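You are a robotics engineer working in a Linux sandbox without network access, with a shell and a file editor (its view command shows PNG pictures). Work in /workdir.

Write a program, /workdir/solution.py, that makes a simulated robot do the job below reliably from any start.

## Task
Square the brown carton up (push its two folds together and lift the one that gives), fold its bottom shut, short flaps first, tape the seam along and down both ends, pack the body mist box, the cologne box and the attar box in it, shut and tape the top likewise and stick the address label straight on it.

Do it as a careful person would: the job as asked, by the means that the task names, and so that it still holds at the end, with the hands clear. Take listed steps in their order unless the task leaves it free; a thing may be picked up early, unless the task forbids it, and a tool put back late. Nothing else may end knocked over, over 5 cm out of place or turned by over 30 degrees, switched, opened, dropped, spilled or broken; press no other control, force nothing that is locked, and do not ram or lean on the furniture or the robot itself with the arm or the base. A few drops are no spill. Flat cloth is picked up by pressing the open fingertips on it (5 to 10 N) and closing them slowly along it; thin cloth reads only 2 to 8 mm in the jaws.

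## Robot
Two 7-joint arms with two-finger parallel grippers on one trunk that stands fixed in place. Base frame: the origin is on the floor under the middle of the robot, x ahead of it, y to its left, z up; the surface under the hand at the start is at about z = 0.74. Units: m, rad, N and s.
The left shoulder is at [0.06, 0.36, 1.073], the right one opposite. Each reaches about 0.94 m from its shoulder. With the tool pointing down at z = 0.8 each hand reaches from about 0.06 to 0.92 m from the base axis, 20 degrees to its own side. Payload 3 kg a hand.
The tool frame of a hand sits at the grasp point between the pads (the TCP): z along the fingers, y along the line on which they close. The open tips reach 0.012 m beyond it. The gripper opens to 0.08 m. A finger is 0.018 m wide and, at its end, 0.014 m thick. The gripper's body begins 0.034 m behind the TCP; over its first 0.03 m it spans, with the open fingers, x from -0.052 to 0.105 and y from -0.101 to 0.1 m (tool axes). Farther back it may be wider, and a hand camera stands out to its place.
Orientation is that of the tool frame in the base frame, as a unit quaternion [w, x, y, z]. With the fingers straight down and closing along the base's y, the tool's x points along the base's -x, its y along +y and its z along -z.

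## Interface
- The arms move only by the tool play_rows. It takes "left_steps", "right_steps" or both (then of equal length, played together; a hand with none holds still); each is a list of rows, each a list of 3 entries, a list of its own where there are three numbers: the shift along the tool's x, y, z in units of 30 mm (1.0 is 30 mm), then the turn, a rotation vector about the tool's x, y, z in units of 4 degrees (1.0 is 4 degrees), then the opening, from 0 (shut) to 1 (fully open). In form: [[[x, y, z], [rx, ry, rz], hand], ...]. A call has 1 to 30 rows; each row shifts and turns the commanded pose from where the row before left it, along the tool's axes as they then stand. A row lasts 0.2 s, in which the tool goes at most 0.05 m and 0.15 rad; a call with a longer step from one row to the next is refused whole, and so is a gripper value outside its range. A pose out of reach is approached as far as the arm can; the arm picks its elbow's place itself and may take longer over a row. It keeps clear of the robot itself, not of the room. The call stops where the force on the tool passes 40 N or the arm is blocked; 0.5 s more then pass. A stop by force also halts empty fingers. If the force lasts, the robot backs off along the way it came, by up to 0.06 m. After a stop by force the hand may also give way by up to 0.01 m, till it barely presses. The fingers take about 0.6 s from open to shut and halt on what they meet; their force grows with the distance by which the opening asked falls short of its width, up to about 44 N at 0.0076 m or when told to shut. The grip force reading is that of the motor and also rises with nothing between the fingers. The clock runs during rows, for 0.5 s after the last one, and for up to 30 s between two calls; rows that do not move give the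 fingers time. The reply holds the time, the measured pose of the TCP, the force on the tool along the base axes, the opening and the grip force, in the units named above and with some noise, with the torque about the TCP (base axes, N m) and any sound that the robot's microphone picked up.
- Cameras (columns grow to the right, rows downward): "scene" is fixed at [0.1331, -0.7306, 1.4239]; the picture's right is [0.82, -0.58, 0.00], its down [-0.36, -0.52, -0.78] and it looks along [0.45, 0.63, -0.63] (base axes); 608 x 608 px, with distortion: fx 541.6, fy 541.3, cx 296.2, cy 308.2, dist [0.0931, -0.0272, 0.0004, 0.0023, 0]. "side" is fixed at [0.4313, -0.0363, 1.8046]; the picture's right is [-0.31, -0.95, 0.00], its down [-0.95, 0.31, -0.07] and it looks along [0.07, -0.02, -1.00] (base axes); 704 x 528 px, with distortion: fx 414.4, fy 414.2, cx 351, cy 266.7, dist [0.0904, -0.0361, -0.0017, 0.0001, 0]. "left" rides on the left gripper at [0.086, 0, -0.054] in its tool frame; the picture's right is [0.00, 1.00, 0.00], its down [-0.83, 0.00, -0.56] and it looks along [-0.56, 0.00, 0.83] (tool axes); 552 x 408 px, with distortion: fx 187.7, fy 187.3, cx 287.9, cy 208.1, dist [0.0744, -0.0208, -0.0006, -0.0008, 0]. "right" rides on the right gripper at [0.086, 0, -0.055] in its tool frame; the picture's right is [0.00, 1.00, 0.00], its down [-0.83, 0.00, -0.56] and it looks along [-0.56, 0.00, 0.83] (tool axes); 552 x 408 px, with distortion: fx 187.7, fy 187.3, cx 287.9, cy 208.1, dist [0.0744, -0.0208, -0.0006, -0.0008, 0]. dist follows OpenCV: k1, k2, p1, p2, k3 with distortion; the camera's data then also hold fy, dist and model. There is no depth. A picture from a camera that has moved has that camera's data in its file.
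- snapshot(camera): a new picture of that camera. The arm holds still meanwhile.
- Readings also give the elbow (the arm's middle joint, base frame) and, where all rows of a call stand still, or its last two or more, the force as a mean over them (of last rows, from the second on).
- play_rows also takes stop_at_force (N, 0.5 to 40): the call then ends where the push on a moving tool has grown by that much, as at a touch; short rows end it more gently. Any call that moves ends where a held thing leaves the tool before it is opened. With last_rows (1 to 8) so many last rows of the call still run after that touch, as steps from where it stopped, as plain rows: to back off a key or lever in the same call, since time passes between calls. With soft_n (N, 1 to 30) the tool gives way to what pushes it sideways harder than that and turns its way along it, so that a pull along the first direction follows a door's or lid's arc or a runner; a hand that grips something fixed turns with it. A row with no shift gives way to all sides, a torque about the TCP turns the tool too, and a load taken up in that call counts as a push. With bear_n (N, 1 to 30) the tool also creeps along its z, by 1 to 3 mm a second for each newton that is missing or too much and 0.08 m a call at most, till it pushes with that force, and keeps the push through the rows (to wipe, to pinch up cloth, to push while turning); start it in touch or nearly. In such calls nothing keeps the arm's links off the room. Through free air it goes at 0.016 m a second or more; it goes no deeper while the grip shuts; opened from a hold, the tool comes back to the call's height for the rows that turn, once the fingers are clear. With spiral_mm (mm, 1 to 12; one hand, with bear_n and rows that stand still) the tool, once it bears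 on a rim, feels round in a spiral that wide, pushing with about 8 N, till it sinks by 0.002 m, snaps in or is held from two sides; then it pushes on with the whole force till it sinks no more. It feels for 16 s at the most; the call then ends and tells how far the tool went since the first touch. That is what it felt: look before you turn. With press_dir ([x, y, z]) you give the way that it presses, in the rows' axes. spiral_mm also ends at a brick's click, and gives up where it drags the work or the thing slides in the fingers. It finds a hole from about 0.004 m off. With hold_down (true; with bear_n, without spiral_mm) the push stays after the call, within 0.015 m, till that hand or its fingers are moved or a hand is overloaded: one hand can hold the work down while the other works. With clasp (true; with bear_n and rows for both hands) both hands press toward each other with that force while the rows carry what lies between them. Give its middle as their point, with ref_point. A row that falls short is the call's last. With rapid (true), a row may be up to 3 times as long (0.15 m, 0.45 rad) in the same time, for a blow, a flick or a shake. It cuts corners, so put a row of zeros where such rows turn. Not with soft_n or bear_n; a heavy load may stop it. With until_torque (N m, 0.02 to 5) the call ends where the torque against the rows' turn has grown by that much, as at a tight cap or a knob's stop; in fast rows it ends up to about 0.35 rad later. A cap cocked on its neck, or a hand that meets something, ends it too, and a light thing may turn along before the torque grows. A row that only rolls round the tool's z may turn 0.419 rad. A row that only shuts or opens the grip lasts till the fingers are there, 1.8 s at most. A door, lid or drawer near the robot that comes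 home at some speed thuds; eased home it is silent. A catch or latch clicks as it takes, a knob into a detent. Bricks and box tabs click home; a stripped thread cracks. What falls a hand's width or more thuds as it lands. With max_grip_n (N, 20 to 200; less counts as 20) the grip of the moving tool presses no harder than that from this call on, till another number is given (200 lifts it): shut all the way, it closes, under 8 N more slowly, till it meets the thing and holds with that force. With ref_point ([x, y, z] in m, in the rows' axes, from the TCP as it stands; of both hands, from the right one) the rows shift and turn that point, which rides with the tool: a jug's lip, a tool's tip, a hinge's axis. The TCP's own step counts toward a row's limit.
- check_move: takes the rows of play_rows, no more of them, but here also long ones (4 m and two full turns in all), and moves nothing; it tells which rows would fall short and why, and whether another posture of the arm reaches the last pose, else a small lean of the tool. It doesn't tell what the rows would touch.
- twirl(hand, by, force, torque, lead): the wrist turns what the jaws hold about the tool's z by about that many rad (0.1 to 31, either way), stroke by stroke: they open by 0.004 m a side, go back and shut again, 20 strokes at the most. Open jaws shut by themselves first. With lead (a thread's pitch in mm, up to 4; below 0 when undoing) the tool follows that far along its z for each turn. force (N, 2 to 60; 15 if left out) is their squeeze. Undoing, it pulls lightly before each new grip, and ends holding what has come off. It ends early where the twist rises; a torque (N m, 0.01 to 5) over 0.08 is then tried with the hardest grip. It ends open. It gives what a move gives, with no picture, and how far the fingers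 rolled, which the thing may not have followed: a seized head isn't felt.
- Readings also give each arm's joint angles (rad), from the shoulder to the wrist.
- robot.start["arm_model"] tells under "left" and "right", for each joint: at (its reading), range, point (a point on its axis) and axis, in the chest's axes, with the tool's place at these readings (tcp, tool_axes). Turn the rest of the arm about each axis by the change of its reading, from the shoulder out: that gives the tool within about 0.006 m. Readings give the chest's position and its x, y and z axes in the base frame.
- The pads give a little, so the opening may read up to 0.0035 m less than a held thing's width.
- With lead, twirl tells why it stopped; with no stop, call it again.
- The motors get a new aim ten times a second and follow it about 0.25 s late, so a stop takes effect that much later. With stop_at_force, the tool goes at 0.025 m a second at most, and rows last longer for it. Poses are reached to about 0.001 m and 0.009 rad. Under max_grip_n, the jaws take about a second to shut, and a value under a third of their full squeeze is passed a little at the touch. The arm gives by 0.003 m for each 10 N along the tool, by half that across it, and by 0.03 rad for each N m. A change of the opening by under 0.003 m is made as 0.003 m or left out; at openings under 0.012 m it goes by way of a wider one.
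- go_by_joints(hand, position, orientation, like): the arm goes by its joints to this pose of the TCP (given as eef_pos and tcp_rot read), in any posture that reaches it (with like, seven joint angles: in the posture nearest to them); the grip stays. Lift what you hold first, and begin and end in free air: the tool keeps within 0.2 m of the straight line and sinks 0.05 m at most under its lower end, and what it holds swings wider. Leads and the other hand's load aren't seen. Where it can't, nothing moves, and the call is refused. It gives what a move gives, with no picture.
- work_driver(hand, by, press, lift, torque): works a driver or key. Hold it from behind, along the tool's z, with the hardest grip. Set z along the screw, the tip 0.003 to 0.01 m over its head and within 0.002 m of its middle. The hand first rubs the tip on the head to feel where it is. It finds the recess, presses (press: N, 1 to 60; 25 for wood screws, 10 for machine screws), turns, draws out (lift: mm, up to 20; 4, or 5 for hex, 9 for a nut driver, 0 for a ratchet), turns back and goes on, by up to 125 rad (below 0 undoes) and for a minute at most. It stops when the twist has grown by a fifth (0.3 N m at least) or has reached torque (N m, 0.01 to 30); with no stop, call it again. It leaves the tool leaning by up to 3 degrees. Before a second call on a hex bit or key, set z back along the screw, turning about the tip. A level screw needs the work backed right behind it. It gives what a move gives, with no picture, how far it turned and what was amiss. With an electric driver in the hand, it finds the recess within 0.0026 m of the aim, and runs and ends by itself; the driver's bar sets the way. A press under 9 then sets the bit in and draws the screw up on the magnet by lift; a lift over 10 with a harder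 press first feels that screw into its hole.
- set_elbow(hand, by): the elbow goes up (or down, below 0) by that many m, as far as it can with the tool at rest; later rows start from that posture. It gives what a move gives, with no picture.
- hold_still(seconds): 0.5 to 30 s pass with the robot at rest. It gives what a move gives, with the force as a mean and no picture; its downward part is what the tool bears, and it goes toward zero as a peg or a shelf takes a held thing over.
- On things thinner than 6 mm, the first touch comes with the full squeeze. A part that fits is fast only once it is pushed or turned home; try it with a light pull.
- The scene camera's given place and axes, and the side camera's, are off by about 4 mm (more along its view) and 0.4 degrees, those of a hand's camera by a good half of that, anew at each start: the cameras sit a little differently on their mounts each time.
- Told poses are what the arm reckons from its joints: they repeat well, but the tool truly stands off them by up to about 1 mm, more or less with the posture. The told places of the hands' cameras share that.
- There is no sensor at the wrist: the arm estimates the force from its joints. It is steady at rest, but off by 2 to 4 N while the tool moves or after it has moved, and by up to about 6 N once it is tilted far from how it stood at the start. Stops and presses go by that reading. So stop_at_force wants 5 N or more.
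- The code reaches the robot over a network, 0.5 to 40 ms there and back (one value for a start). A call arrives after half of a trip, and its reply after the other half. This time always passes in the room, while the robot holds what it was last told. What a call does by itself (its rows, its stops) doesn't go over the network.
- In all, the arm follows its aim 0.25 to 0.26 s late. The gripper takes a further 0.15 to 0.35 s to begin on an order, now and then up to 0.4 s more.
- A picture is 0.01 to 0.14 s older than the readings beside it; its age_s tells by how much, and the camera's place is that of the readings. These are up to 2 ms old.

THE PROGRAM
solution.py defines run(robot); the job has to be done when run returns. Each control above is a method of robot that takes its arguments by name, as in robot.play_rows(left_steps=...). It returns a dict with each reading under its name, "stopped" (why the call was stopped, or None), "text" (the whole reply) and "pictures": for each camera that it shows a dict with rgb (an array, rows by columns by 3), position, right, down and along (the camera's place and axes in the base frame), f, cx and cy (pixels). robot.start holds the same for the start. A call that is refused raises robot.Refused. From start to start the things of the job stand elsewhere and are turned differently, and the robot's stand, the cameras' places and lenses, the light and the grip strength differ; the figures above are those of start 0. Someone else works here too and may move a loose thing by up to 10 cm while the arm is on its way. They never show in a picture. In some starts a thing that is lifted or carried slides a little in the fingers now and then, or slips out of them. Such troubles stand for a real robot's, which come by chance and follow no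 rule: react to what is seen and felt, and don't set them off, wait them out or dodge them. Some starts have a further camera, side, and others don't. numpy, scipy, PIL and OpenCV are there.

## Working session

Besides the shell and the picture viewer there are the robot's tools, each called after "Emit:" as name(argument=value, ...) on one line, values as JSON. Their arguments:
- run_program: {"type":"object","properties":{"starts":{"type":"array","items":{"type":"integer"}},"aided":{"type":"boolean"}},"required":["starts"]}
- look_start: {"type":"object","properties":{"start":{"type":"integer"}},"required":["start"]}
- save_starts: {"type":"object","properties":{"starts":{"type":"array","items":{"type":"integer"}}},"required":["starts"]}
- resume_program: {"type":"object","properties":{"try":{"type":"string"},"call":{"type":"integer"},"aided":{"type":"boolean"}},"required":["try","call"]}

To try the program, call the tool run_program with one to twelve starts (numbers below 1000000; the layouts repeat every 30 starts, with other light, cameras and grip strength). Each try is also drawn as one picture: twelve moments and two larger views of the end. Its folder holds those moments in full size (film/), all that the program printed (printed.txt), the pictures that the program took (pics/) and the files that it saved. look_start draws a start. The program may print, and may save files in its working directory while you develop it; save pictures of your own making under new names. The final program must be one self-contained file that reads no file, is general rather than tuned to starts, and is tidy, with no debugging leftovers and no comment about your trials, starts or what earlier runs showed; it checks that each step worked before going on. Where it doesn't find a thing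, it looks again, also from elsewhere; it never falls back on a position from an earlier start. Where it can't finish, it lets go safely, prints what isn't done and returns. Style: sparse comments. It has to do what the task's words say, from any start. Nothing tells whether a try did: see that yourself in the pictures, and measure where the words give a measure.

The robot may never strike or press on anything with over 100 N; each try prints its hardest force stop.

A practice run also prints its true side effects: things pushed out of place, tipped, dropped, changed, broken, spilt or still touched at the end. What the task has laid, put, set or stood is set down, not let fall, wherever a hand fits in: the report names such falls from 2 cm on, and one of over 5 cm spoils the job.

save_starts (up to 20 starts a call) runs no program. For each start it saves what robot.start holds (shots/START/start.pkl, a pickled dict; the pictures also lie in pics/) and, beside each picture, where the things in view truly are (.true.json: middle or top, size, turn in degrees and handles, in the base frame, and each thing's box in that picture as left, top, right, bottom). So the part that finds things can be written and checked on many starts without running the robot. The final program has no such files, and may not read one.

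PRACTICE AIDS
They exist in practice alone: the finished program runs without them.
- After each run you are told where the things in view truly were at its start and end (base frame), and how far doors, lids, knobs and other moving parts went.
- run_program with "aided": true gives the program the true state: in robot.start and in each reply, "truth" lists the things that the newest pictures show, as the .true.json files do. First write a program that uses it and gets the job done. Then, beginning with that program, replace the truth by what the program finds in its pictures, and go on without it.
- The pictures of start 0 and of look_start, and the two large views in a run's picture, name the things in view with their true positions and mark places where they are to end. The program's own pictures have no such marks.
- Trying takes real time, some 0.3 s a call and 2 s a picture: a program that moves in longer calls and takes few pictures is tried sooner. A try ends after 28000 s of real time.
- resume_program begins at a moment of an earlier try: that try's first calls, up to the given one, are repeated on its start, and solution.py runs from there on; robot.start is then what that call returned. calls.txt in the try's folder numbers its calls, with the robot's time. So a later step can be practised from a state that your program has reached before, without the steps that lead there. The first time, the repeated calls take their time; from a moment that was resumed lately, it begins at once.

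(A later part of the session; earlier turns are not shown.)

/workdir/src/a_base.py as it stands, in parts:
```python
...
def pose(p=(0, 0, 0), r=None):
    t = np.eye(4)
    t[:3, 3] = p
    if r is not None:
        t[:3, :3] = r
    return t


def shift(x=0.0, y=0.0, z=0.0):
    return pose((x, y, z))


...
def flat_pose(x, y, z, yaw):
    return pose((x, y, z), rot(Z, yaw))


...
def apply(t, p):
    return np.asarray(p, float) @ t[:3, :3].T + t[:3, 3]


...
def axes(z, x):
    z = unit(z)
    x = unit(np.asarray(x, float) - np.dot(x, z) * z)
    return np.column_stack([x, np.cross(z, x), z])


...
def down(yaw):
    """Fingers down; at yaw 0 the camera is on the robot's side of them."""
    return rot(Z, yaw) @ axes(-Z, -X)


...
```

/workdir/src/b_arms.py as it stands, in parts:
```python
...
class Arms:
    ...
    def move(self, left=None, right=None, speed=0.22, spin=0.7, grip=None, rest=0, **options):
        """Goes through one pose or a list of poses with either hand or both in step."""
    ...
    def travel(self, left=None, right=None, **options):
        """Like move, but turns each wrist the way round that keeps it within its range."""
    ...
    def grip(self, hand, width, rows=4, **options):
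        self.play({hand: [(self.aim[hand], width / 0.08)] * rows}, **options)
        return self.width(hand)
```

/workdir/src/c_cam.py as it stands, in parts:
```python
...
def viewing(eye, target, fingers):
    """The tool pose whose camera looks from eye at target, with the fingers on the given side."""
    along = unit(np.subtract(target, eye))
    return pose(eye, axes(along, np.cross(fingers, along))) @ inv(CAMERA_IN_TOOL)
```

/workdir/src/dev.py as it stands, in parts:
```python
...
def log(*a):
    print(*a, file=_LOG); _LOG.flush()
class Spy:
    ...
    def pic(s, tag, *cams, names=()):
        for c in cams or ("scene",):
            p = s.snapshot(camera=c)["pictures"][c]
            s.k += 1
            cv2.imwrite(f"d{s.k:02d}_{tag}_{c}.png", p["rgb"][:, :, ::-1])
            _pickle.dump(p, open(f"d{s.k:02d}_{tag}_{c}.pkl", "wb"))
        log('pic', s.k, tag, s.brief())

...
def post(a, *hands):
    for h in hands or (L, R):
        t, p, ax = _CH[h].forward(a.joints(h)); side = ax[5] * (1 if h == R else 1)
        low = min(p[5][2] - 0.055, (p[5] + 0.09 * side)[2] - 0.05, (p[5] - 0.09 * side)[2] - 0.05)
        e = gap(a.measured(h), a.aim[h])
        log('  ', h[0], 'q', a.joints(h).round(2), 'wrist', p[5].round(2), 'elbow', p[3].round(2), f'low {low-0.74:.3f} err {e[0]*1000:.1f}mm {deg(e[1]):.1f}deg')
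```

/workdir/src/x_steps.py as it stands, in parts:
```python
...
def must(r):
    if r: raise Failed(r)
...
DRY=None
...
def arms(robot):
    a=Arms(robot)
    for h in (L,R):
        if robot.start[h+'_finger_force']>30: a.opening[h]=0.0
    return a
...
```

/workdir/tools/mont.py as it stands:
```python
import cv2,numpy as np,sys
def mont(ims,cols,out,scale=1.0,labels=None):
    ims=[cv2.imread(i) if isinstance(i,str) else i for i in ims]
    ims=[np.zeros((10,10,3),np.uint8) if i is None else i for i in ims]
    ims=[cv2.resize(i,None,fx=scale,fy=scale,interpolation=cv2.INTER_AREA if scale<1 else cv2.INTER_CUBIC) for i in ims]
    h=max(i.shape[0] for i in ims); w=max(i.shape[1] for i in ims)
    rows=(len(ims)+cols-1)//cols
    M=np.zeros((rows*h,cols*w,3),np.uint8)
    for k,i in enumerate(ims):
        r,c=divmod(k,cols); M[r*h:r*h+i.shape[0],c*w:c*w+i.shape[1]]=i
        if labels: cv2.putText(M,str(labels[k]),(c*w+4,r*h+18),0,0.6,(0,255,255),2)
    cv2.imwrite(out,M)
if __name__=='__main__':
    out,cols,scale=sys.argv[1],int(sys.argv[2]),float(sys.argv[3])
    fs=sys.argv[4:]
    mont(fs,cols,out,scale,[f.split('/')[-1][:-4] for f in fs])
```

```bash
cd /workdir; cat src/dev.py src/x_steps.py src/x1.py; cat mk.sh v.sh l.sh py.sh dry.sh
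```

```text
# ---- DEV
import time as _time, pickle as _pickle
np.set_printoptions(precision=4, suppress=True, linewidth=200)
_LOG = open("log.txt", "w")
_REC = open("rec.pkl", "wb"); _T0 = _time.time()
def log(*a):
    print(*a, file=_LOG); _LOG.flush()
class Spy:
    def __init__(s, robot):
        s._r = robot; s.start = robot.start; s.Refused = robot.Refused; s.n = 0; s.truth = {}; s.fresh=set(); s.take(robot.start); s.k = 0; s.brief()
    def take(s, r):
        if r.get("truth"):
            s.fresh=set()
            for t in r["truth"]:
                s.truth[t["name"].replace("brown carton ", "")] = t; s.fresh.add(t["name"].replace("brown carton ", ""))
    def __getattr__(s, name):
        f = getattr(s._r, name)
        def g(**kw):
            s.n += 1
            try:
                r = f(**kw)
            except s.Refused as e:
                log(f"#{s.n} {name} REFUSED {e}"); raise
            s.take(r)
            if "clock" in r:
                _pickle.dump((name, kw, {k: v for k, v in r.items() if k != "pictures"}), _REC); _REC.flush()
                extra = [l for l in r["text"].split("\n") if not l.startswith(("left_", "right_", "chest", "clock", "left joints", "right joints", "stops so far"))]
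                extra = [e[:110] for e in extra]
                hs = [h for h in (L, R) if h + "_steps" in kw or kw.get("hand") == h] or [L, R]
                log(f"#{s.n} t={r['clock']}", *[f"{h[0].upper()}{r[h+'_eef_pos']} F{r[h+'_wrist_force']} w{r[h+'_grip_width']}".replace(", ", ",") for h in hs], *extra, s.brief())
            return r
        return g
    seen = {}
    def brief(s):
        out = []
        for n in sorted(s.fresh, key=lambda n: n.split()[1:2] + [n]):
            t = s.truth[n]
            if "now" in t: k, v = "".join(w[0] for w in n.split()[:2]), f"{abs(t['now']) if t['now']==0 else t['now']:.0f}"
            else: k, v = n.replace("brown ", "").replace("red tape ", "").replace("address ", "")[:6], f"{t.get('centre', t.get('top'))}y{t.get('yaw'):.0f}t{t.get('tilt')}".replace(" ", "")
            if k in ("bw", "lw", "inside"):
                if k == "inside" or "right wall" in s.fresh: continue
                k, v = "rw", (v if k == "lw" else str(180 - int(v)))
            if n in ("label feeder", "carton leaflet"): k = n[-6:]
            if k in s.seen and s.seen[k] != v: out.append(f"{k}={v}")
            s.seen[k] = v
        return "| " + " ".join(out) if out else ""
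    def state(s, tag="", names=()):
        t = s.truth
        out = [f"== {tag} #{s.n}"]
        for n in ("brown carton", "inside") + tuple(names):
            if n in s.fresh: out.append(f"{n[:9]} {t[n].get('centre', t[n].get('top'))} y{t[n].get('yaw')} t{t[n].get('tilt')}")
        out.append(" ".join("".join(w[0] for w in n.split()[:2]) + f"={t[n]['now']:.0f}" for n in sorted(s.fresh, key=lambda n: n.split()[1:2] + [n]) if "now" in t[n]))
        log(*out)
    def pic(s, tag, *cams, names=()):
        for c in cams or ("scene",):
            p = s.snapshot(camera=c)["pictures"][c]
            s.k += 1
            cv2.imwrite(f"d{s.k:02d}_{tag}_{c}.png", p["rgb"][:, :, ::-1])
            _pickle.dump(p, open(f"d{s.k:02d}_{tag}_{c}.pkl", "wb"))
        log('pic', s.k, tag, s.brief())

_MODEL = {'left': {'at': [0.16179, 0.18134, 0.08465, 1.92492, -0.0178, 1.03568, 0.25395], 'range': [[-2.86234, 2.86234], [-1.72788, 1.72788], [-2.86234, 2.86234], [0.10472, 3.03687], [-2.86234, 2.86234], [-0.57596, 3.12414], [-3.64774, 2.07694]], 'point': [[0.06, 0.36, 0.0], [0.06, 0.36, 0.0], [0.1162, 0.3508, 0.3108], [0.1949, 0.3309, 0.296], [0.5557, 0.2387, 0.1713], [0.5557, 0.2387, 0.1713], [0.641, 0.2166, 0.0643]], 'axis': [[0.0, 0.0, -1.0], [0.1611, 0.9869, 0.0], [-0.1779, 0.029, -0.9836], [0.2425, 0.97, -0.0152], [-0.8328, 0.2162, 0.5096], [0.2513, 0.9679, 0.0001], [-0.0003, 0.0, 1.0]], 'slides': [False, False, False, False, False, False, False], 'tcp': [0.641, 0.2166, -0.0357], 'tool_axes': [[-1.0, 0.0002, -0.0003], [0.0002, 1.0, 0.0], [0.0003, 0.0, -1.0]]}, 'right': {'at': [0.0932, 0.1323, 0.04625, 2.08567, -0.00768, 0.9245, 0.14329], 'range': [[-2.86234, 2.86234], [-1.72788, 1.72788], [-2.86234, 2.86234], [0.10472, 3.03687], [-2.86234, 2.86234], [-0.57596, 3.12414], [-3.64774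, 2.07694]], 'point': [[0.06, -0.36, 0.0], [0.06, -0.36, 0.0], [0.1015, -0.3561, 0.3132], [0.1825, -0.3447, 0.3024], [0.535, -0.2944, 0.1367], [0.535, -0.2944, 0.1367], [0.6221, -0.2818, 0.0296]], 'axis': [[0.0, 0.0, 1.0], [-0.093, 0.9957, 0.0], [0.1314, 0.0123, 0.9913], [-0.1385, 0.9903, 0.0061], [0.7897, 0.1141, -0.6028], [-0.1431, 0.9897, -0.0001], [-0.0007, -0.0002, -1.0]], 'slides': [False, False, False, False, False, False, False], 'tcp': [0.622, -0.2819, -0.0704], 'tool_axes': [[-1.0, -0.0003, 0.0007], [-0.0003, 1.0, -0.0002], [-0.0007, -0.0002, -1.0]]}}
_CH = {h: Chain(_MODEL[h], vec(0, 0, 1.073)) for h in (L, R)}
def post(a, *hands):
    for h in hands or (L, R):
        t, p, ax = _CH[h].forward(a.joints(h)); side = ax[5] * (1 if h == R else 1)
        low = min(p[5][2] - 0.055, (p[5] + 0.09 * side)[2] - 0.05, (p[5] - 0.09 * side)[2] - 0.05)
        e = gap(a.measured(h), a.aim[h])
        log('  ', h[0], 'q', a.joints(h).round(2), 'wrist', p[5].round(2), 'elbow', p[3].round(2), f'low {low-0.74:.3f} err {e[0]*1000:.1f}mm {deg(e[1]):.1f}deg')
sin=lambda d: math.sin(rad(d)); cos=lambda d: math.cos(rad(d))
def diag(t): return math.sqrt(0.2**2+0.14**2+2*0.2*0.14*cos(t))
def tip(sign,tl,off=0.009): return pose((0,0,0),axes([sign*sin(tl),0,-cos(tl)],[-sign*cos(tl),0,-sin(tl)]))@shift(off,0,-0.012)
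TL=90
def erect(robot,a,C,P):
    lp=lambda x,z,tl=8: C@shift(x,0,z)@tip(1,tl)
    rp=lambda x,z,tl=20: C@shift(x,0,z)@tip(-1,tl)
    a.travel(lp(-0.11,0.15),rp(0.25,0.15),grip={L:0.05,R:0.05})
    a.move(lp(-0.11,0.02),rp(0.25,0.02),speed=0.1)
    a.move(lp(-0.11,0.0035),rp(0.25,0.0085),speed=0.02,rest=2)
    a.move(lp(-0.096,0.0035),rp(0.235,0.0085),speed=0.02,rest=2)
    a.move(None,[rp(0.1+0.135*cos(t),0.004+0.14*sin(t)) for t in (5,10,15,20,25)],speed=0.04,rest=2)
    A=apply(C,(-0.096,0,0.0035)); B=apply(C,(0.1+0.135*cos(25),0,0.004+0.14*sin(25)))
    sl=deg(math.asin(unit(B-A)[2]))
    D0=pose((A+B)/2,C[:3,:3]@rot(Y,-sl))
    def both(D,t,tl=TL,tr=TL,off=0.009,ex=0): return D@shift(-diag(t)/2-ex)@tip(1,tl,off),D@shift(diag(t)/2+ex)@tip(-1,tr,off)
    D1=flat_pose(*P,0.74+0.22,-90)
    st=[both(blend(D0,D1,min(1,1.5*f)),25+65*f,(8-sl)*(1-f)+TL*f,(20+sl)*(1-f)+TL*f) for f in np.linspace(0,1,13)[1:]]
    a.move(*zip(*st),speed=0.08,spin=0.5,rest=2)
    a.move(*both(D1,134),speed=0.05,rest=2)
    a.move(*zip(*[both(D1@turn(X,-r),134) for r in range(10,91,10)]),speed=0.08,spin=0.5,rest=2)
    D2=flat_pose(*P,0.74+0.1225,-90)@turn(X,-90)
    a.move(*both(D2,134),speed=0.04,rest=2)
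    a.move(*both(D2,60),speed=0.04,rest=2)
    a.move(*[shift(z=0.16)@t for t in both(D2,60,ex=0.02)])
def Ktrue(robot):
    t=robot.truth; robot.snapshot(camera='side'); robot.snapshot(camera='scene'); log(robot.brief())
    c=t['inside']; K=flat_pose(*c['top'][:2],0.74,c['yaw'])
    if DRY: DRY.boxes['carton']=(K@shift(z=0.0875),vec(.1035,.0735,.0875))
    return K
def pusher(K,out,dist,z,u,w,cam,tilt=0,op=0.08):
    out=np.asarray(out,float); r=axes(-Z*cos(tilt)-out*sin(tilt),cam); sg=-np.sign(r[:,1]@out)
    return K@pose(out*(dist-u)+Z*(z+w),r)@shift(0,-sg*(op/2+0.014),-0.012)
def must(r):
    if r: raise Failed(r)
def ik(h,T):
    lean,yaw=lean_and_yaw(T,SIDE[h]*-50); q=EASY.copy(); t0=_CH[h].forward(q)[0]; l0,y0=lean_and_yaw(t0,SIDE[h]*-50)
    for f in (0.25,0.5,0.75,1):
        q2=_CH[h].follow(pose(t0[:3,3]+(T[:3,3]-t0[:3,3])*f,leaning(*(l0+(lean-l0)*f),y0+(yaw-y0)*f)),q,0.5,25)
        if q2 is not None: q=q2
    return q2
def jump(a,h,T):
    q=ik(h,T); x,y,z,w=Rotation.from_matrix(T[:3,:3]).as_quat(); log('ik',q)
    a.last=a.robot.go_by_joints(hand=h,position=T[:3,3].tolist(),orientation=[w,x,y,z],like=q.tolist()); a.aim[h]=T; post(a,h)
def side(K,out,dist,z,tilt,along=0):
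    out=np.asarray(out,float)
    return K@pose(out*dist+Z*z+X*along,axes(-Z*cos(tilt)-out*sin(tilt),out))@shift(0.009,0,-0.012)
def Gtrue(robot):
    g=robot.truth['red tape gun']; return flat_pose(*g['centre'][:2],0.74,g['yaw'])
def onflap(K,out,al,rho,tilt,lift=0,along=0,H=0.1715):
    out=np.asarray(out,float); n=out*cos(al)+Z*sin(al); d=-out*sin(al)+Z*cos(al)
    e=out*0.070+Z*H+d*rho+n*(0.0035+lift+0.009*abs(cos(al+tilt)))+X*along
    return K@pose(e,axes(-Z*cos(tilt)-out*sin(tilt),out))@shift(0,0,-0.012)
ROLLER=vec(0.1363,-0.0485,0.029); GRASP=pose((-0.04,-0.0175,0.029),down(0))
DRY=None
def gunpose(c,s,ga):
    s=np.asarray(s,float); return pose(c,axes(np.cross(Z,s),s*cos(ga)+Z*sin(ga)))@pose(-ROLLER)@GRASP
def arms(robot):
    a=Arms(robot)
    for h in (L,R):
        if robot.start[h+'_finger_force']>30: a.opening[h]=0.0
    return a
def onedge(K,out,al,tilt,back=0,H=0.1715):
    out=np.asarray(out,float); n=out*cos(al)+Z*sin(al); d=-out*sin(al)+Z*cos(al)
    e=out*0.070+Z*H+d*0.0705+n*0.0035+back*(out*cos(15)+Z*sin(15))
    return K@pose(e,axes(-Z*cos(tilt)-out*sin(tilt),out))@shift(0,0,-0.012)
def roll_on(K,H,u,w,na,ga,F,v=0):
    # surface point (u,w), inward normal angle na, gun angle ga, force F (negative: gap in mm)
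    lever=0.179*sin(ga+10-na); d=0.014-(F*(0.00022+0.03*lever**2) if F>0 else F*0.001)
    return gunpose(apply(K,(u-d*cos(na),v,H+w-d*sin(na))),K[:3,0],ga)
def run(robot):
    robot=Spy(robot); a=arms(robot); K=flat_pose(0.394,-0.049,0.74,-127.5); post(a)
    g=lambda *p,v=-0.005: roll_on(K,0.175,*p,v=v)
    B=lambda d: onflap(K,-Y,90,0.025,30,d,-0.02)
    must(a.move(B(0.008),speed=0.04,rest=2))
    log(a.move(a.aim[L],rest=5,bear_n=18,hold_down=True,press_dir=(-a.aim[L][2,:3]).tolist())); log(a.last['text'].split('\n')[-3:]); post(a,L)
    for u,w,na in ((0.102,0,-90),(0.102,0,-135),(0.102,0,-180),(0.102,-0.03,-180),(0.102,-0.055,-180)): must(a.move(None,g(u,w,na,-142,7),speed=0.03,rest=2))
    robot.pic('c','scene'); post(a)
    for ga in (-135,-130,-125,-120): must(a.move(None,g(0.102,-0.055,-180,ga,5),speed=0.03,spin=0.1,rest=2))
    for f in (-3,-10,-40): must(a.move(None,g(0.102,-0.055,-180,-120,f),speed=0.03,rest=2))
    log(a.force(L))
    must(a.move(B(0.08),speed=0.04,rest=2)); post(a,L)
    robot.pic('d','scene','left','side')
#!/bin/bash
cd /workdir; cat src/[a-w]_*.py src/dev.py src/x_steps.py src/$1.py > solution.py; python3 -m py_compile solution.py
#!/bin/bash
# v.sh cols scale [glob] : montage of latest run's debug pictures
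cd /workdir; d=$(ls -d runs/* | tail -1); echo $d; rm -f tmp/a.png; python3 tools/mont.py tmp/a.png $1 $2 $(ls $d/${3:-d*}.png)
#!/bin/bash
cd /workdir; cat $(ls -d runs/* | tail -1)/log.txt | sed -E 's/([LR])\[[^]]*\] F/\1/g; s/ w0\.[0-9]*//g; s/ t=[0-9.]*//'
#!/bin/bash
# py.sh < script : runs with tools/lib loaded
cd /workdir; (echo "import sys; sys.path.insert(0,'/workdir/tools'); from lib import *"; cat) > tmp/t.py; python3 tmp/t.py
#!/bin/bash
# dry.sh run call
cd /workdir; ./py.sh <<F
import os; exec(open('tools/dry.py').read()); os.makedirs('tmp/dry',exist_ok=True); code=open('solution.py').read(); os.chdir('tmp/dry')
exec(code); d=Dry(*state_at($1,$2)); DRY=d; run(d); print('time',d.clock)
F
```

```bash
cd /workdir; cat tools/dry.py tools/lib.py tools/truth.py; nproc; free -g; cat shots/12/pics/*scene.true.json | head -c 5000
```

```text
# kinematic dry run: exec'd after lib
from scipy.spatial import cKDTree
import truth as _truth
def _grid(xs,ys,zs): return np.array(np.meshgrid(xs,ys,zs)).reshape(3,-1).T
def _sph(p,r): p=np.atleast_2d(p); return np.column_stack([p,np.full(len(p),r)])
_HAND={'body':np.vstack([_sph(_grid([-.01,.01],np.linspace(-.09,.09,19),[-.044]),.01),_sph(_grid([-.004,.004],np.linspace(-.081,.081,11),[-.06,-.075,-.09]),.02)]),
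 'rear':_sph(_grid([-.03,-.046],[-.016,0,.016],[-.051,-.063,-.076]),.006),
 'cam':np.vstack([_sph((.096,0,-.068),.02),_sph(np.linspace((.033,0,-.093),(.083,0,-.074),7),.005)]),
 'neck':np.vstack([_sph(np.linspace((0,0,-.14),(0,0,-.215),5),.047),_sph([(-.042,.042,-.128),(-.042,-.042,-.128)],.026)])}
_GUN=np.vstack([_sph(np.linspace((-.14,-.0175,.029),(-.03,-.0175,.029),8),.015),
  _sph(np.array([(.0365+.045*math.cos(t),.0075+.045*math.sin(t),z) for t in np.linspace(0,6.28,20) for z in (.01,.029,.048)]),.01),
  _sph(np.array([(x,-.0505,z) for x in (.1415,.12,.1,.08,.06,.04,0.02) for z in (.01,.029,.048)]),.01),_sph([(.13,-.026,z) for z in (.002,.029,.056)],.002)])
def box_dist(S,F,half):
    q=np.abs(apply(inv(F),S[:,:3]))-half
    return (np.linalg.norm(np.maximum(q,0),axis=1)+np.minimum(q.max(1),0)-S[:,3]).min()
class Dry:
    class Refused(Exception): pass
    def __init__(s,n,state=None,verbose=True):
        st=pickle.load(open(f'/workdir/shots/{n}/start.pkl','rb')); s.st=st; s.verbose=verbose
        s.ch={h:Chain(st['arm_model'][h],vec(*st['chest position'])) for h in (L,R)}
        state=state or st
        s.q={h:np.array(state[h+'_joint angles']) for h in (L,R)}; s.w={h:state[h+'_grip_width'] for h in (L,R)}
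        s.T={h:pose(state[h+'_eef_pos'],Rotation.from_quat(np.roll(state[h+'_tcp_rot'],-1)).as_matrix()) for h in (L,R)}
        s.things=_truth.truth(n); s.things.update({t['name']:t for t in state.get('truth',[])})
        s.boxes={}; s.gun=None; s.n=0; s.clock=0; s.worst={}; s.tag=''
        for k in ('label feeder','red tape gun'):
            t=s.things[k]; s.boxes[k.split()[-1]]=(flat_pose(*t['centre'],t['yaw']),np.array(t['size'])/2)
        t=s.things['carton leaflet']; F=flat_pose(*t['centre'],t['yaw'])
        s.boxes['leaflet']=(F@turn(X,-36),vec(.21,.003,.164)); s.boxes['pole']=(shift(-0.168,0,1.3),vec(.03,.03,.6)); s.boxes['table']=(shift(.7,0,.64),vec(.8,1,.1))
        s.start=dict(st); s.start.update(state); s.start.update(s.reply())
        for h in (L,R): s.start[h+'_finger_force']=state[h+'_finger_force']
    def parts(s,h):
        t,p,ax=s.ch[h].forward(s.q[h]); T=s.T[h]; mv=lambda S,T=T: np.column_stack([apply(T,S[:,:3]),S[:,3]])
        out={k:mv(v) for k,v in _HAND.items()}; y=s.w[h]/2+.007
        out['finger']=mv(_sph(_grid([-.002,.002],[-y,y],[.005,-.005,-.015,-.025]),.007))
        e=p[4]+ax[4]*np.dot(p[3]-p[4],ax[4])
        out['wrist']=np.vstack([_sph([p[5],p[5]+.06*ax[5],p[5]-.06*ax[5]],.055)])
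        out['fore']=np.vstack([_sph(np.linspace(e,p[5],8),.06),_sph([p[3]+.05*ax[3],p[3]-.05*ax[3]],.065)])
        out['base']=np.vstack([_sph(np.linspace(p[1],p[2],6),.065),_sph([p[1]+.06*ax[1],p[1]-.06*ax[1]],.065),_sph(np.linspace(p[1],p[1]-.33*Z,7),.07)])
        if h==R and s.gun is not None: out['GUN']=mv(_GUN,T@s.gun)
        return out
    def check(s,w,moving):
        P={h:s.parts(h) for h in (L,R)}
        def note(k,d):
            if d<w.get(k,9): w[k]=d
        for h in moving:
            m=np.minimum(s.q[h]-s.ch[h].low,s.ch[h].high-s.q[h]); note(f'{h[0]}.q{m.argmin()+1}',m.min()/5)
            for k,S in P[h].items():
                if k=='base': continue
                for b,(F,half) in s.boxes.items():
                    if not(k=='finger' and b.startswith('carton')): note(f'{h[0]}.{k}-{b}',box_dist(S,F,half))
                for k2,S2 in list(P[L if h==R else R].items())+([('own',P[h]['base'])] if k!='fore' else []):
                    d=np.linalg.norm(S[:,None,:3]-S2[None,:,:3],axis=2)-S[:,3:]-S2[:,3]; note(f'{h[0]}.{k}-{k2}',d.min())
    def reply(s,stopped=None):
        r={'clock':round(s.clock,1),'stopped':stopped,'text':'','pictures':{},'truth':list(s.things.values())}
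        for h in (L,R):
            r.update({h+'_eef_pos':s.T[h][:3,3].round(5).tolist(),h+'_tcp_rot':np.roll(Rotation.from_matrix(s.T[h][:3,:3]).as_quat(),1).tolist(),h+'_wrist_force':[0,0,0],h+'_wrist_torque':[0,0,0],h+'_grip_width':s.w[h],h+'_finger_force':0,h+'_joint angles':s.q[h].tolist()})
        return r
    def report(s,w,extra=''):
        s.n+=1; bad={k:d for k,d in w.items() if d<0.025}
        for k,d in bad.items(): s.worst[(s.tag,k)]=min(d,s.worst.get((s.tag,k),9))
        if s.verbose and (bad or extra): print(f'#{s.n}',s.tag,extra,*[f'{k}={d*5:.2f}' if '.q' in k else f'{k}={d*1000:.0f}' for k,d in sorted(bad.items(),key=lambda e:e[1])[:6]])
    def play_rows(s,**kw):
        hs=[h for h in (L,R) if h+'_steps' in kw]; w={}; extra=''; n=len(kw[hs[0]+'_steps']); acc=0
        for i in range(n):
            for h in hs:
                r=kw[h+'_steps'][i]; T=s.T[h]@pose(np.array(r[0])*0.03,Rotation.from_rotvec(np.radians(np.array(r[1])*4)).as_matrix()); s.w[h]=r[2]*0.08
                g=gap(T,s.T[h]); acc+=g[0]+g[1]*0.2
                if g[0]>0.05 or g[1]>0.15: extra+=' TOO LONG'
                q=s.ch[h].follow(T,s.q[h],steps=60); s.T[h]=T
                if q is None: w[h[0]+'.REACH']=-1
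                else: s.q[h]=q
            if acc>0.015 or i==n-1: s.check(w,hs); acc=0
        s.clock+=0.2*n+0.5; s.report(w,extra); return s.reply()
    def go_by_joints(s,hand,position,orientation,like):
        s.T[hand]=pose(position,Rotation.from_quat(np.roll(orientation,-1)).as_matrix()); s.q[hand]=s.ch[hand].follow(s.T[hand],like); s.n+=1; return s.reply()
    def hold_still(s,seconds): s.clock+=seconds; s.n+=1; return s.reply()
    def snapshot(s,camera): s.n+=1; return {'pictures':{camera:s.st['pictures'][camera]},'truth':list(s.things.values())}
def recs(run):
    f=open(glob.glob(f'/workdir/runs/{run:03d}_*/rec.pkl')[0],'rb'); out=[]
    try:
        while 1: out.append(pickle.load(f))
    except EOFError: return out
def state_at(run,call):
    d=glob.glob(f'/workdir/runs/{run:03d}_*')[0]; t=float(open(d+'/calls.txt').read().split('\n')[call-1].split()[1])
    rs=[r[2] for r in recs(run) if r[2]['clock']<=t+0.11]; st=dict(rs[-1]); th={}
    for r in rs: th.update({t['name']:t for t in r.get('truth',[])})
    st['truth']=list(th.values()); return int(d.split('start')[-1])%30,st
import glob,pickle,sys
sys.path.insert(0,'/workdir/tools')
from mont import mont
exec(''.join(open(f).read() for f in sorted(glob.glob('/workdir/src/[a-w]_*.py'))))
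np.set_printoptions(precision=4,suppress=True,linewidth=200)
def lastrun(): return sorted(glob.glob('/workdir/runs/*'))[-1]
def dpic(k,run=None):
    run=lastrun() if run is None else glob.glob(f'/workdir/runs/{run:03d}_*')[0]
    return Picture(pickle.load(open(glob.glob(f'{run}/d{k:02d}_*.pkl')[0],'rb')))
def gridplan(p,F,x0,x1,y0,y1,res,step):
    xs=np.arange(x0,x1,res); ys=np.arange(y1,y0,-res)
    im=np.ascontiguousarray(p.plan(F,xs,ys)[0][:,:,::-1]); im=(255*(im/255.)**0.65).astype(np.uint8)
    for x in np.arange(np.ceil(x0/step)*step,x1,step):
        for y in np.arange(np.ceil(y0/step)*step,y1,step):
            cv2.circle(im,(int(round((x-x0)/res)),int(round((y1-y)/res))),1,(0,255,0),-1)
            cv2.putText(im,f'{y*1000:.0f}',(0,int((y1-y)/res)+4),0,0.4,(255,255,255),1)
        cv2.putText(im,f'{x*1000:.0f}',(int((x-x0)/res)-10,im.shape[0]-3),0,0.4,(255,255,255),1)
    return im
import json,glob
def truth(s):
    d={}
    for f in sorted(glob.glob(f'/workdir/shots/{s}/pics/*.true.json')):
        for t in json.load(open(f))['things']:
            t=dict(t); t.pop('box',None); d[t['name']]=t
    return d
2
               total        used        free      shared  buff/cache   available
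Mem:               3           0           3           0           0           3
Swap:              0           0           0
{"time_s": 0.0, "things": [{"name": "brown carton", "centre": [0.358, -0.123, 0.742], "size": [0.2, 0.101, 0.004], "yaw": -92.0, "tilt": 0, "foot_top_z": [0.74, 0.743]}, {"name": "body mist box", "centre": [0.31, 0.092, 0.758], "size": [0.052, 0.1, 0.036], "yaw": -124.0, "tilt": 0, "foot_top_z": [0.74, 0.776], "box": [383, 290, 438, 343]}, {"name": "brown carton inside", "top": [0.313, -0.121, 0.813], "size": [0.188, 0.128], "yaw": -92.0}, {"name": "cologne box", "centre": [0.472, 0.125, 0.758], "size": [0.052, 0.1, 0.036], "yaw": -6.0, "tilt": 0, "foot_top_z": [0.74, 0.776], "box": [385, 367, 448, 416]}, {"name": "attar box", "centre": [0.6, 0.212, 0.758], "size": [0.052, 0.1, 0.036], "yaw": 97.0, "tilt": 0, "foot_top_z": [0.74, 0.776], "box": [439, 437, 479, 507]}, {"name": "address label", "centre": [0.556, -0.081, 0.815], "size": [0.076, 0.08, 0.0], "yaw": -84.0, "tilt": 0, "foot_top_z": [0.814, 0.816], "box": [273, 369, 323, 418]}, {"name": "carton leaflet", "centre": [0.803, -0.255, 0.873], "size": [0.42, 0.193, 0.265], "yaw": -89.0, "tilt": 0, "foot_top_z": [0.74, 1.005], "box": [-22, 435, 296, 627]}, {"name": "brown carton back top flap", "centre": [0.438, -0.266, 0.751], "handles": [[0.466, -0.267, 0.751]], "moves": "turns", "axis": [0.04, 1.0, 0.0], "pivot": [0.403, -0.264, 0.751], "now": 0.0, "shut_open": [90.0, 0.0], "box": [179, 311, 275, 360]}, {"name": "red tape gun", "centre": [0.492, -0.5, 0.769], "size": [0.307, 0.125, 0.058], "yaw": -6.0, "tilt": 0, "foot_top_z": [0.74, 0.798], "handles": [[0.397, -0.508, 0.769]], "box": [24, 311, 129, 389]}, {"name": "label feeder", "centre": [0.599, -0.076, 0.777], "size": [0.12, 0.118, 0.075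], "yaw": -84.0, "tilt": 0, "foot_top_z": [0.74, 0.815], "box": [254, 380, 333, 467]}, {"name": "brown carton back wall", "centre": [0.352, -0.262, 0.751], "moves": "turns", "axis": [-1.0, 0.04, 0.0], "pivot": [0.348, -0.362, 0.749], "now": 178.0, "shut_open": [90.0, 0.0], "box": [193, 268, 292, 331]}, {"name": "brown carton front top flap", "centre": [0.444, -0.126, 0.742], "handles": [[0.471, -0.127, 0.742]], "moves": "turns", "axis": [-0.04, -1.0, 0.0], "pivot": [0.408, -0.124, 0.742], "now": 0.0, "shut_open": [90.0, 0.0], "box": [239, 331, 342, 380]}, {"name": "brown carton left top flap", "centre": [0.441, -0.096, 0.748], "handles": [[0.468, -0.097, 0.748]], "moves": "turns", "axis": [0.04, 1.0, -0.03], "pivot": [0.405, -0.094, 0.748], "now": 0.0, "shut_open": [90.0, 0.0], "box": [268, 328, 343, 378]}, {"name": "brown carton left wall", "centre": [0.359, -0.092, 0.748], "moves": "turns", "axis": [-1.0, 0.04, 0.0], "pivot": [0.356, -0.162, 0.749], "now": 2.0, "shut_open": [90.0, 0.0], "box": [278, 292, 356, 348]}, {"name": "brown carton back bottom flap", "centre": [0.266, -0.259, 0.751], "handles": [[0.237, -0.29, 0.751]], "moves": "turns", "axis": [-0.04, -1.0, 0.0], "pivot": [0.301, -0.26, 0.751], "now": 0.0, "shut_open": [90.0, 0.0], "box": [206, 245, 300, 290]}]}
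```

View /workdir/start0/pics/000_scene.png

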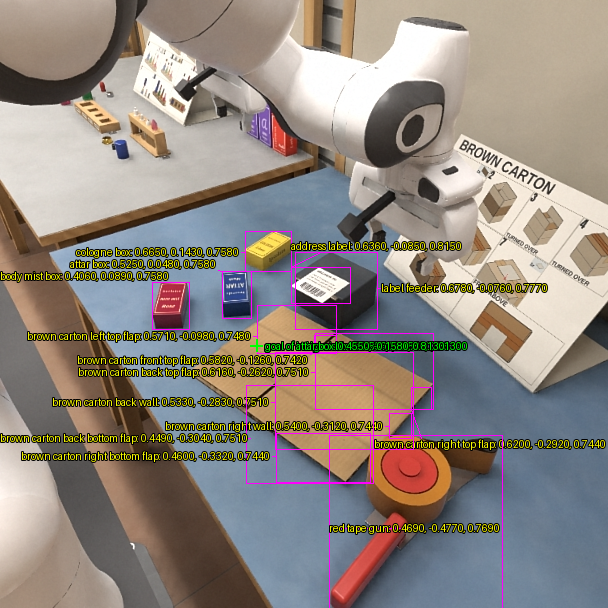

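```bash
cd /workdir; cat runs/028_start12/log.txt | cut -c1-260; tail -5 runs/028_start12/calls.txt; ls runs/028_start12; ./v.sh 2 1
```

```text
   l q [ 0.3  -0.28  0.68  2.83  0.22  0.03  0.13] wrist [0.21 0.13 1.11] elbow [0.02 0.32 1.39] low 0.314 err 0.0mm 0.0deg
   r q [-0.11 -0.05  0.14  2.57  0.78  2.05 -0.54] wrist [ 0.42 -0.35  1.13] elbow [ 0.13 -0.36  1.39] low 0.303 err 0.0mm 0.0deg
#1 t=231.1 L[0.3655,-0.0015,0.9384] F[-0.6,0.3,0.4] w0.0799 
#2 t=232.8 L[0.3675,-0.0036,0.9284] F[1.3,2.7,14.1] w0.0799 | carton=[0.34,-0.008,0.861]y-127t90 ft=-0
None
["left joints allow a turn about the tool's z of: [5.061, -2.967]", 'chest position: [-0.0002, -0.0001, 1.0729]', 'chest axes: [[1.0, 0.0, 0.0002], [0.0, 1.0, -0.0001], [-0.0002, 0.0001, 1.0]]']
   l q [-0.56 -0.15  1.48  2.77 -0.02 -0.13  0.31] wrist [0.24 0.13 1.06] elbow [0.07 0.27 1.39] low 0.261 err 9.8mm 0.4deg
#3 t=235.8 R[0.2546,-0.2213,1.0575] F[0.2,0.5,4.7] w0.0226 heard: rip | gun=[0.278,-0.189,1.049]y53t90 ft=-1
#4 t=237.1 R[0.249,-0.2285,1.0562] F[1.1,1.9,-3.2] w0.0221 | carton=[0.34,-0.008,0.861]y-127t91 gun=[0.273,-0.197,1.046]y53t90
#5 t=238.8 R[0.2492,-0.2289,1.0478] F[-1.3,0.0,-1.9] w0.0221 | carton=[0.34,-0.008,0.861]y-127t90 gun=[0.273,-0.197,1.037]y53t90 ft=-0
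#6 t=240.7 R[0.2484,-0.2295,1.0175] F[-0.3,1.4,-2.8] w0.0221 | gun=[0.272,-0.198,1.007]y53t90
#7 t=242.7 R[0.2485,-0.2297,0.9929] F[-0.1,1.3,-2.5] w0.0221 | gun=[0.272,-0.198,0.982]y53t90
pic 1 c 
   l q [-0.57 -0.15  1.48  2.77 -0.02 -0.13  0.31] wrist [0.24 0.13 1.06] elbow [0.07 0.27 1.39] low 0.261 err 9.9mm 0.4deg
   r q [-0.14  0.04  0.1   2.64  0.66  1.94 -0.6 ] wrist [ 0.4  -0.37  1.08] elbow [ 0.15 -0.37  1.39] low 0.263 err 1.4mm 2.0deg
#9 t=245.0 R[0.2583,-0.2166,1.0061] F[-0.7,1.9,-3.2] w0.0221 | gun=[0.281,-0.186,0.991]y53t90
#10 t=247.0 R[0.2667,-0.2057,1.0142] F[-1.6,-0.4,-3.9] w0.0221 heard: snap | gun=[0.289,-0.176,0.996]y53t90
#11 t=248.9 R[0.2741,-0.1963,1.0222] F[-5.6,-8.5,4.5] w0.0221 | gun=[0.295,-0.169,1.0]y53t90
#12 t=250.8 R[0.2819,-0.1856,1.0294] F[-10.1,-13.9,14.1] w0.0221 | carton=[0.34,-0.007,0.861]y-127t90 gun=[0.301,-0.16,1.004]y53t90
#13 t=252.1 R[0.2794,-0.1886,1.0265] F[-0.8,1.4,-1.6] w0.0221 | carton=[0.341,-0.007,0.861]y-127t90 gun=[0.299,-0.163,1.002]y53t90
#14 t=253.4 R[0.2755,-0.1946,1.027] F[0.2,2.4,-3.4] w0.0221 | gun=[0.295,-0.169,1.002]y53t90
#15 t=255.3 R[0.2575,-0.2178,1.0275] F[0.1,2.6,-1.2] w0.0221 | gun=[0.277,-0.192,1.003]y53t90
[ 1.4  5.1 18.7]
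#16 t=258.1 L[0.3653,-0.0024,0.9958] F[-1.0,0.6,-1.6] w0.0799 | carton=[0.341,-0.008,0.861]y-127t90
   l q [ 0.25 -0.29  0.7   2.76  0.22  0.11  0.11] wrist [0.23 0.11 1.13] elbow [0.02 0.32 1.39] low 0.336 err 14.1mm 0.2deg
pic 4 d 
143 255.3 s play_rows
144 258.1 s play_rows
145 258.1 s snapshot
146 258.1 s snapshot
147 258.1 s snapshot
calls.txt
d01_c_scene.pkl
d01_c_scene.png
d02_d_scene.pkl
d02_d_scene.png
d03_d_left.pkl
d03_d_left.png
d04_d_side.pkl
d04_d_side.png
film
film.png
log.txt
pics
printed.txt
rec.pkl
solution.py
runs/028_start12
```

View /workdir/tmp/a.png

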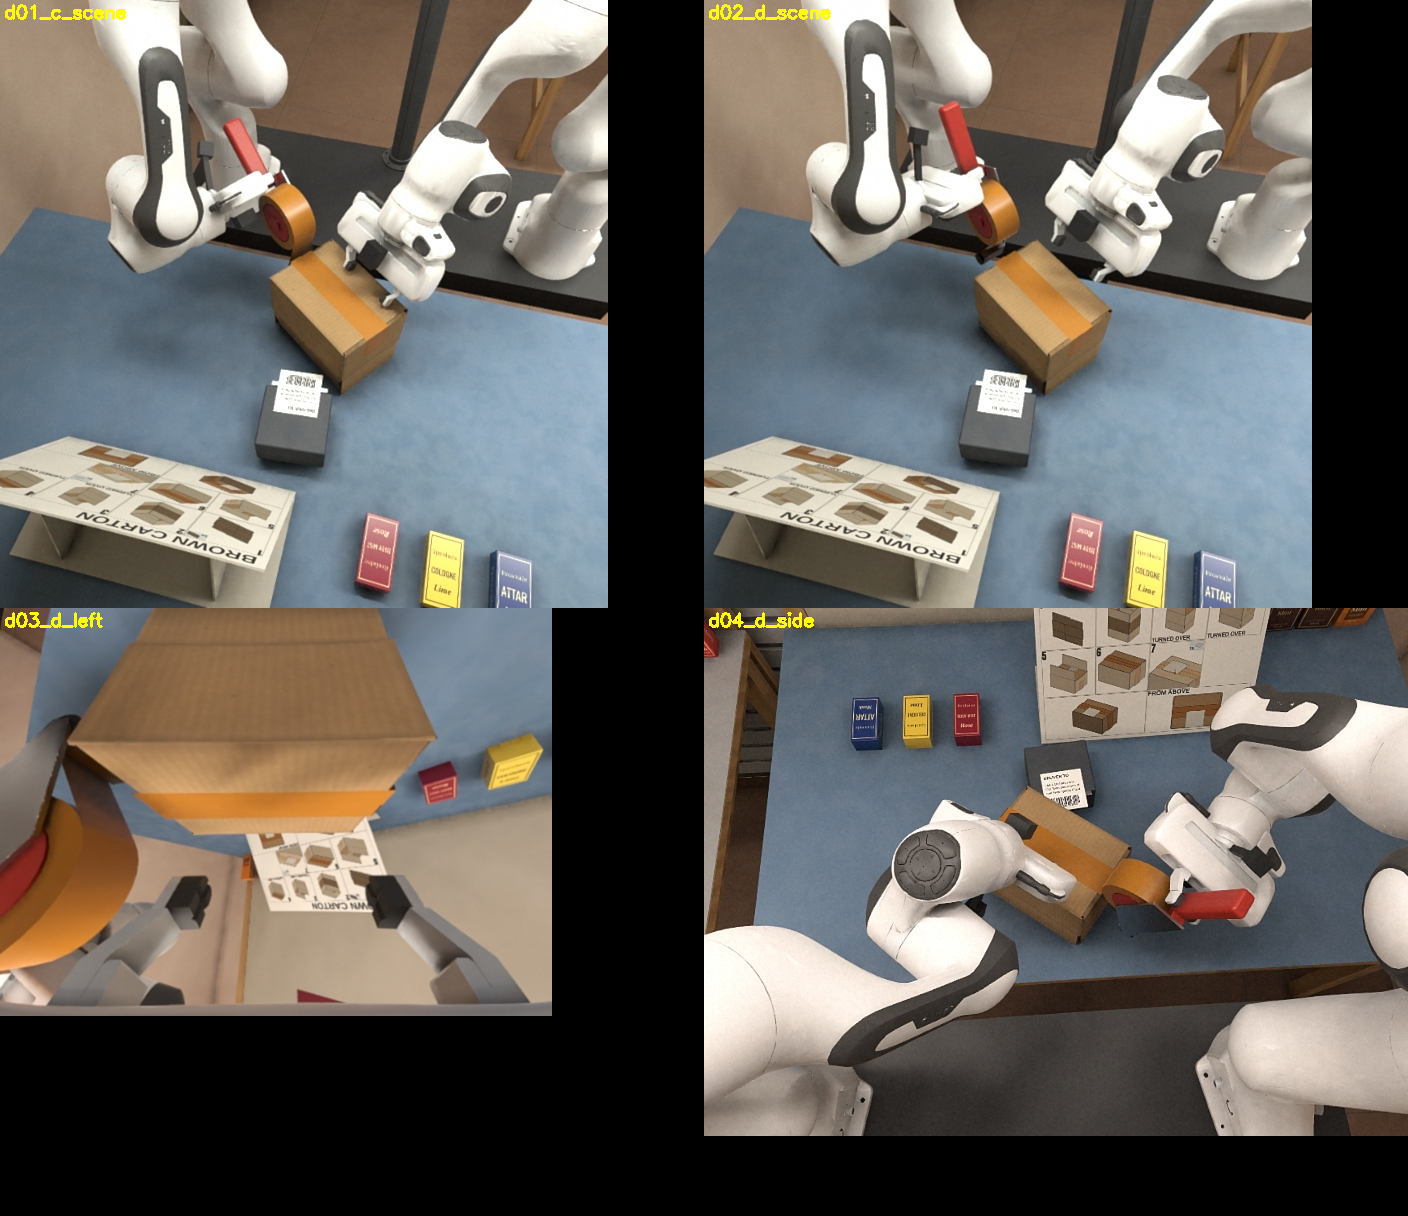

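```bash
cd /workdir; cat > src/x1.py <<'E'
def run(robot):
    robot=Spy(robot); a=arms(robot); K=flat_pose(0.398,-0.051,0.74,-127); post(a)
    G=flat_pose(0.492,-0.5,0.74,-6)@GRASP
    must(a.move(shift(z=0.05)@a.aim[L],shift(z=0.05)@a.aim[R]))
    must(a.travel(pose((0.45,0.3,1.08),down(-50)),shift(z=0.12)@G))
    must(a.move(None,shift(z=0.02)@G,speed=0.1))
    log(a.move(None,shift(z=-0.004)@G,speed=0.02,stop_at_force=8))
    a.grip(R,0.06); must(a.move(None,shift(z=0.2)@G))
    V=viewing(apply(K,(0.2,0,0.32)),apply(K,(0.08,0,0.15)),K[:3,0])
    must(a.travel(None,V)); post(a)
    robot.pic('leg','right','scene')
    lab=flat_pose(0.556,-0.081,0.815,-84)
    V=viewing(apply(lab,(0.13,-0.02,0.13)),apply(lab,(0.0,-0.02,0)),lab[:3,0])
    must(a.travel(None,shift(z=0.12)@V)); must(a.move(None,V)); robot.pic('lab','right')
    must(a.move(None,shift(z=0.15)@V))
E
./mk.sh x1; ./dry.sh 28 144
```

```text
#1   r.body-gun=-29 r.rear-gun=-17 l.finger-gun=-3 r.finger-gun=8 l.body-gun=15
#2   r.finger-gun=1 r.body-gun=3 r.rear-gun=14 l.finger-gun=24
#4   r.finger-table=13
#5   r.finger-table=13
#7   r.REACH=-1000 r.neck-gun=-69 r.body-gun=-49 r.cam-gun=-13 r.neck-own=-7 r.finger-gun=-5
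#10   r.REACH=-1000 r.body-gun=-49 r.neck-gun=-48 r.cam-gun=-10 r.finger-gun=-9 r.wrist-gun=-7
time 18.400000000000002
```

```bash
cd /workdir; cat > src/x1.py <<'E'
def run(robot):
    robot=Spy(robot); a=arms(robot); K=flat_pose(0.398,-0.051,0.74,-127); post(a)
    G=flat_pose(0.492,-0.5,0.74,-6)@GRASP
    if DRY: DRY.boxes.pop('gun')
    must(a.move(shift(z=0.05)@a.aim[L],shift(z=0.05)@a.aim[R]))
    must(a.travel(pose((0.45,0.3,1.08),down(-50)),shift(z=0.12)@G))
    must(a.move(None,shift(z=0.02)@G,speed=0.1))
    log(a.move(None,shift(z=-0.004)@G,speed=0.02,stop_at_force=8))
    a.grip(R,0.06); must(a.move(None,shift(z=0.2)@G))
    must(a.travel(None,K@pose((0.11,0.01,0.21),axes(-Z,X)))); post(a)
    robot.pic('leg','right','scene')
    must(a.travel(None,pose((0.62,-0.1,1.0),down(60))))
    must(a.travel(None,pose((0.565,-0.08,0.88),down(90)))); robot.pic('lab','right')
    must(a.move(None,shift(z=0.15)@a.aim[R]))
E
./mk.sh x1; ./dry.sh 28 144
```

```text
#4   r.finger-table=13
#5   r.finger-table=13
time 16.8
```

Emit:
resume_program(try="028_start12", call=144, aided=true)

```text
start 12: the program ran to its end; ended at 276 s after 13 calls; force stops 0; side effects: none; picture: runs/029_start12/film.png
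truly, at the start (base frame, m): brown carton middle [0.358, -0.123, 0.742], turned -92.0 degrees; body mist box middle [0.31, 0.092, 0.758], turned -124.0 degrees; brown carton inside top [0.313, -0.121, 0.813], turned -92.0 degrees; cologne box middle [0.472, 0.125, 0.758], turned -6.0 degrees; attar box middle [0.6, 0.212, 0.758], turned 97.0 degrees; address label middle [0.556, -0.081, 0.815], turned -84.0 degrees; carton leaflet middle [0.803, -0.255, 0.873], turned -89.0 degrees; brown carton back top flap middle [0.438, -0.266, 0.751], turned to 0.0 degrees (shut 90.0, open 0.0); red tape gun middle [0.492, -0.5, 0.769], turned -6.0 degrees; label feeder middle [0.599, -0.076, 0.777], turned -84.0 degrees; brown carton back wall middle [0.352, -0.262, 0.751], turned to 178.0 degrees (shut 90.0, open 0.0); brown carton front top flap middle [0.444, -0.126, 0.742], turned to 0.0 degrees (shut 90.0, open 0.0); brown carton left top flap middle [0.441, -0.096, 0.748], turned to 0.0 degrees (shut 90.0, open 0.0); brown carton left wall middle [0.359, -0.092, 0.748], turned to 2.0 degrees (shut 90.0, open 0.0); brown carton back bottom flap middle [0.266, -0.259, 0.751], turned to 0.0 degrees (shut 90.0, open 0.0)
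truly, at the end (base frame, m): brown carton middle [0.341, -0.008, 0.861], turned -127.0 degrees; body mist box middle [0.76, 0.1, 0.758], turned -90.0 degrees; brown carton inside top [0.398, -0.051, 0.906], turned -127.0 degrees; cologne box middle [0.76, 0.199, 0.758], turned 90.0 degrees; attar box middle [0.76, 0.3, 0.758], turned 90.0 degrees; address label middle [0.556, -0.081, 0.815], turned -84.0 degrees; brown carton back bottom flap middle [0.426, -0.074, 0.912], turned to 90.3 degrees (shut 90.0, open 0.0); brown carton left bottom flap middle [0.437, 0.002, 0.908], turned to 90.0 degrees (shut 90.0, open 0.0); brown carton back wall middle [0.455, -0.095, 0.861], turned to 90.8 degrees (shut 90.0, open 0.0); brown carton left wall middle [0.459, 0.03, 0.861], turned to 89.2 degrees (shut 90.0, open 0.0); brown carton front bottom flap middle [0.369, -0.029, 0.912], turned to 90.3 degrees (shut 90.0, open 0.0); brown carton right bottom flap middle [0.358, -0.105, 0.908], turned to 90.0 degrees (shut 90.0, open 0.0); label feeder middle [0.599, -0.076, 0.777], turned -84.0 degrees; brown carton back top flap middle [0.451, -0.093, 0.775], turned to 6.5 degrees (shut 90.0, open 0.0); brown carton right wall middle [0.337, -0.133, 0.861], turned to 89.2 degrees (shut 90.0, open 0.0); brown carton left top flap middle [0.459, 0.03, 0.779], turned to -0.0 degrees (shut 90.0, open 0.0)
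truly, parts that move: brown carton back top flap turns from 90 (shut) to 0 (open) degrees: 0 at the start, 0 to 6.5 on the way, 6.5 at the end; brown carton back wall turns from 90 (shut) to 0 (open) degrees: 178 at the start, 90.8 to 178 on the way, 90.8 at the end; brown carton front top flap turns from 90 (shut) to 0 (open) degrees: 0 at the start, -0.7 to 1.6 on the way, -0.5 at the end; brown carton left top flap turns from 90 (shut) to 0 (open) degrees: 0 at the start, 0 to 0 on the way, -0 at the end; brown carton left wall turns from 90 (shut) to 0 (open) degrees: 2 at the start, 2 to 89.2 on the way, 89.2 at the end; brown carton back bottom flap turns from 90 (shut) to 0 (open) degrees: 0 at the start, 0 to 90.3 on the way, 90.3 at the end; brown carton front bottom flap turns from 90 (shut) to 0 (open) degrees: 90.4 at the start, 90.3 to 90.4 on the way, 90.3 at the end; brown carton left bottom flap turns from 90 (shut) to 0 (open) degrees: 90 at the start, 90 to 90 on the way, 90 at the end
```

```bash
cd /workdir; ./l.sh | cut -c1-200; ./v.sh 2 1 'd*right'
```

```text
   l q [ 0.25 -0.29  0.7   2.76  0.22  0.11  0.11] wrist [0.23 0.11 1.13] elbow [0.02 0.32 1.39] low 0.336 err 0.0mm 0.0deg
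   r q [-0.12 -0.04  0.1   2.62  0.71  2.02 -0.14] wrist [ 0.4  -0.37  1.11] elbow [ 0.13 -0.36  1.39] low 0.289 err 0.0mm 0.0deg
#1 L[1.0,0.2,-0.8] R[0.3,1.1,-5.4] | gun=[0.277,-0.192,1.052]y53t90
#2 L[-2.4,0.2,-0.5] R[-1.0,0.0,-3.6] | gun=[0.487,-0.5,0.889]y-6t1
#3 R[-2.2,0.7,-3.3] | gun=[0.488,-0.501,0.789]y-6t1
#4 R[-1.1,-0.6,-3.1] stopped in row 6 (right hand): the force on the tool changed by as much as was asked; the commanded pose now l | gun=[0.489,-0.501,0.769]y-6t0
stopped in row 6 (right hand): the force on the tool changed by as much as was asked; the commanded pose now lies on the row's line, as far along as the tool got
#5 R[-0.1,-0.6,0.3] | gun=[0.489,-0.5,0.769]y-6t0
#6 R[-0.7,0.4,-0.2] 
#7 R[-0.1,-1.3,0.3] 
   l q [ 0.17 -0.48 -0.02  2.53 -0.01  1.09 -0.71] wrist [0.36 0.31 1.29] elbow [-0.01  0.37  1.39] low 0.492 err 0.2mm 0.2deg
   r q [ 0.35 -0.42  0.34  2.83  0.22  0.73 -0.43] wrist [ 0.26 -0.19  1.16] elbow [-0.   -0.35  1.39] low 0.364 err 1.2mm 0.4deg
pic 2 leg 
#10 R[-1.6,0.4,0.2] 
#11 R[0.0,-0.5,1.2] 
pic 3 lab 
#13 R[-1.3,-0.3,0.9] 
runs/029_start12
```

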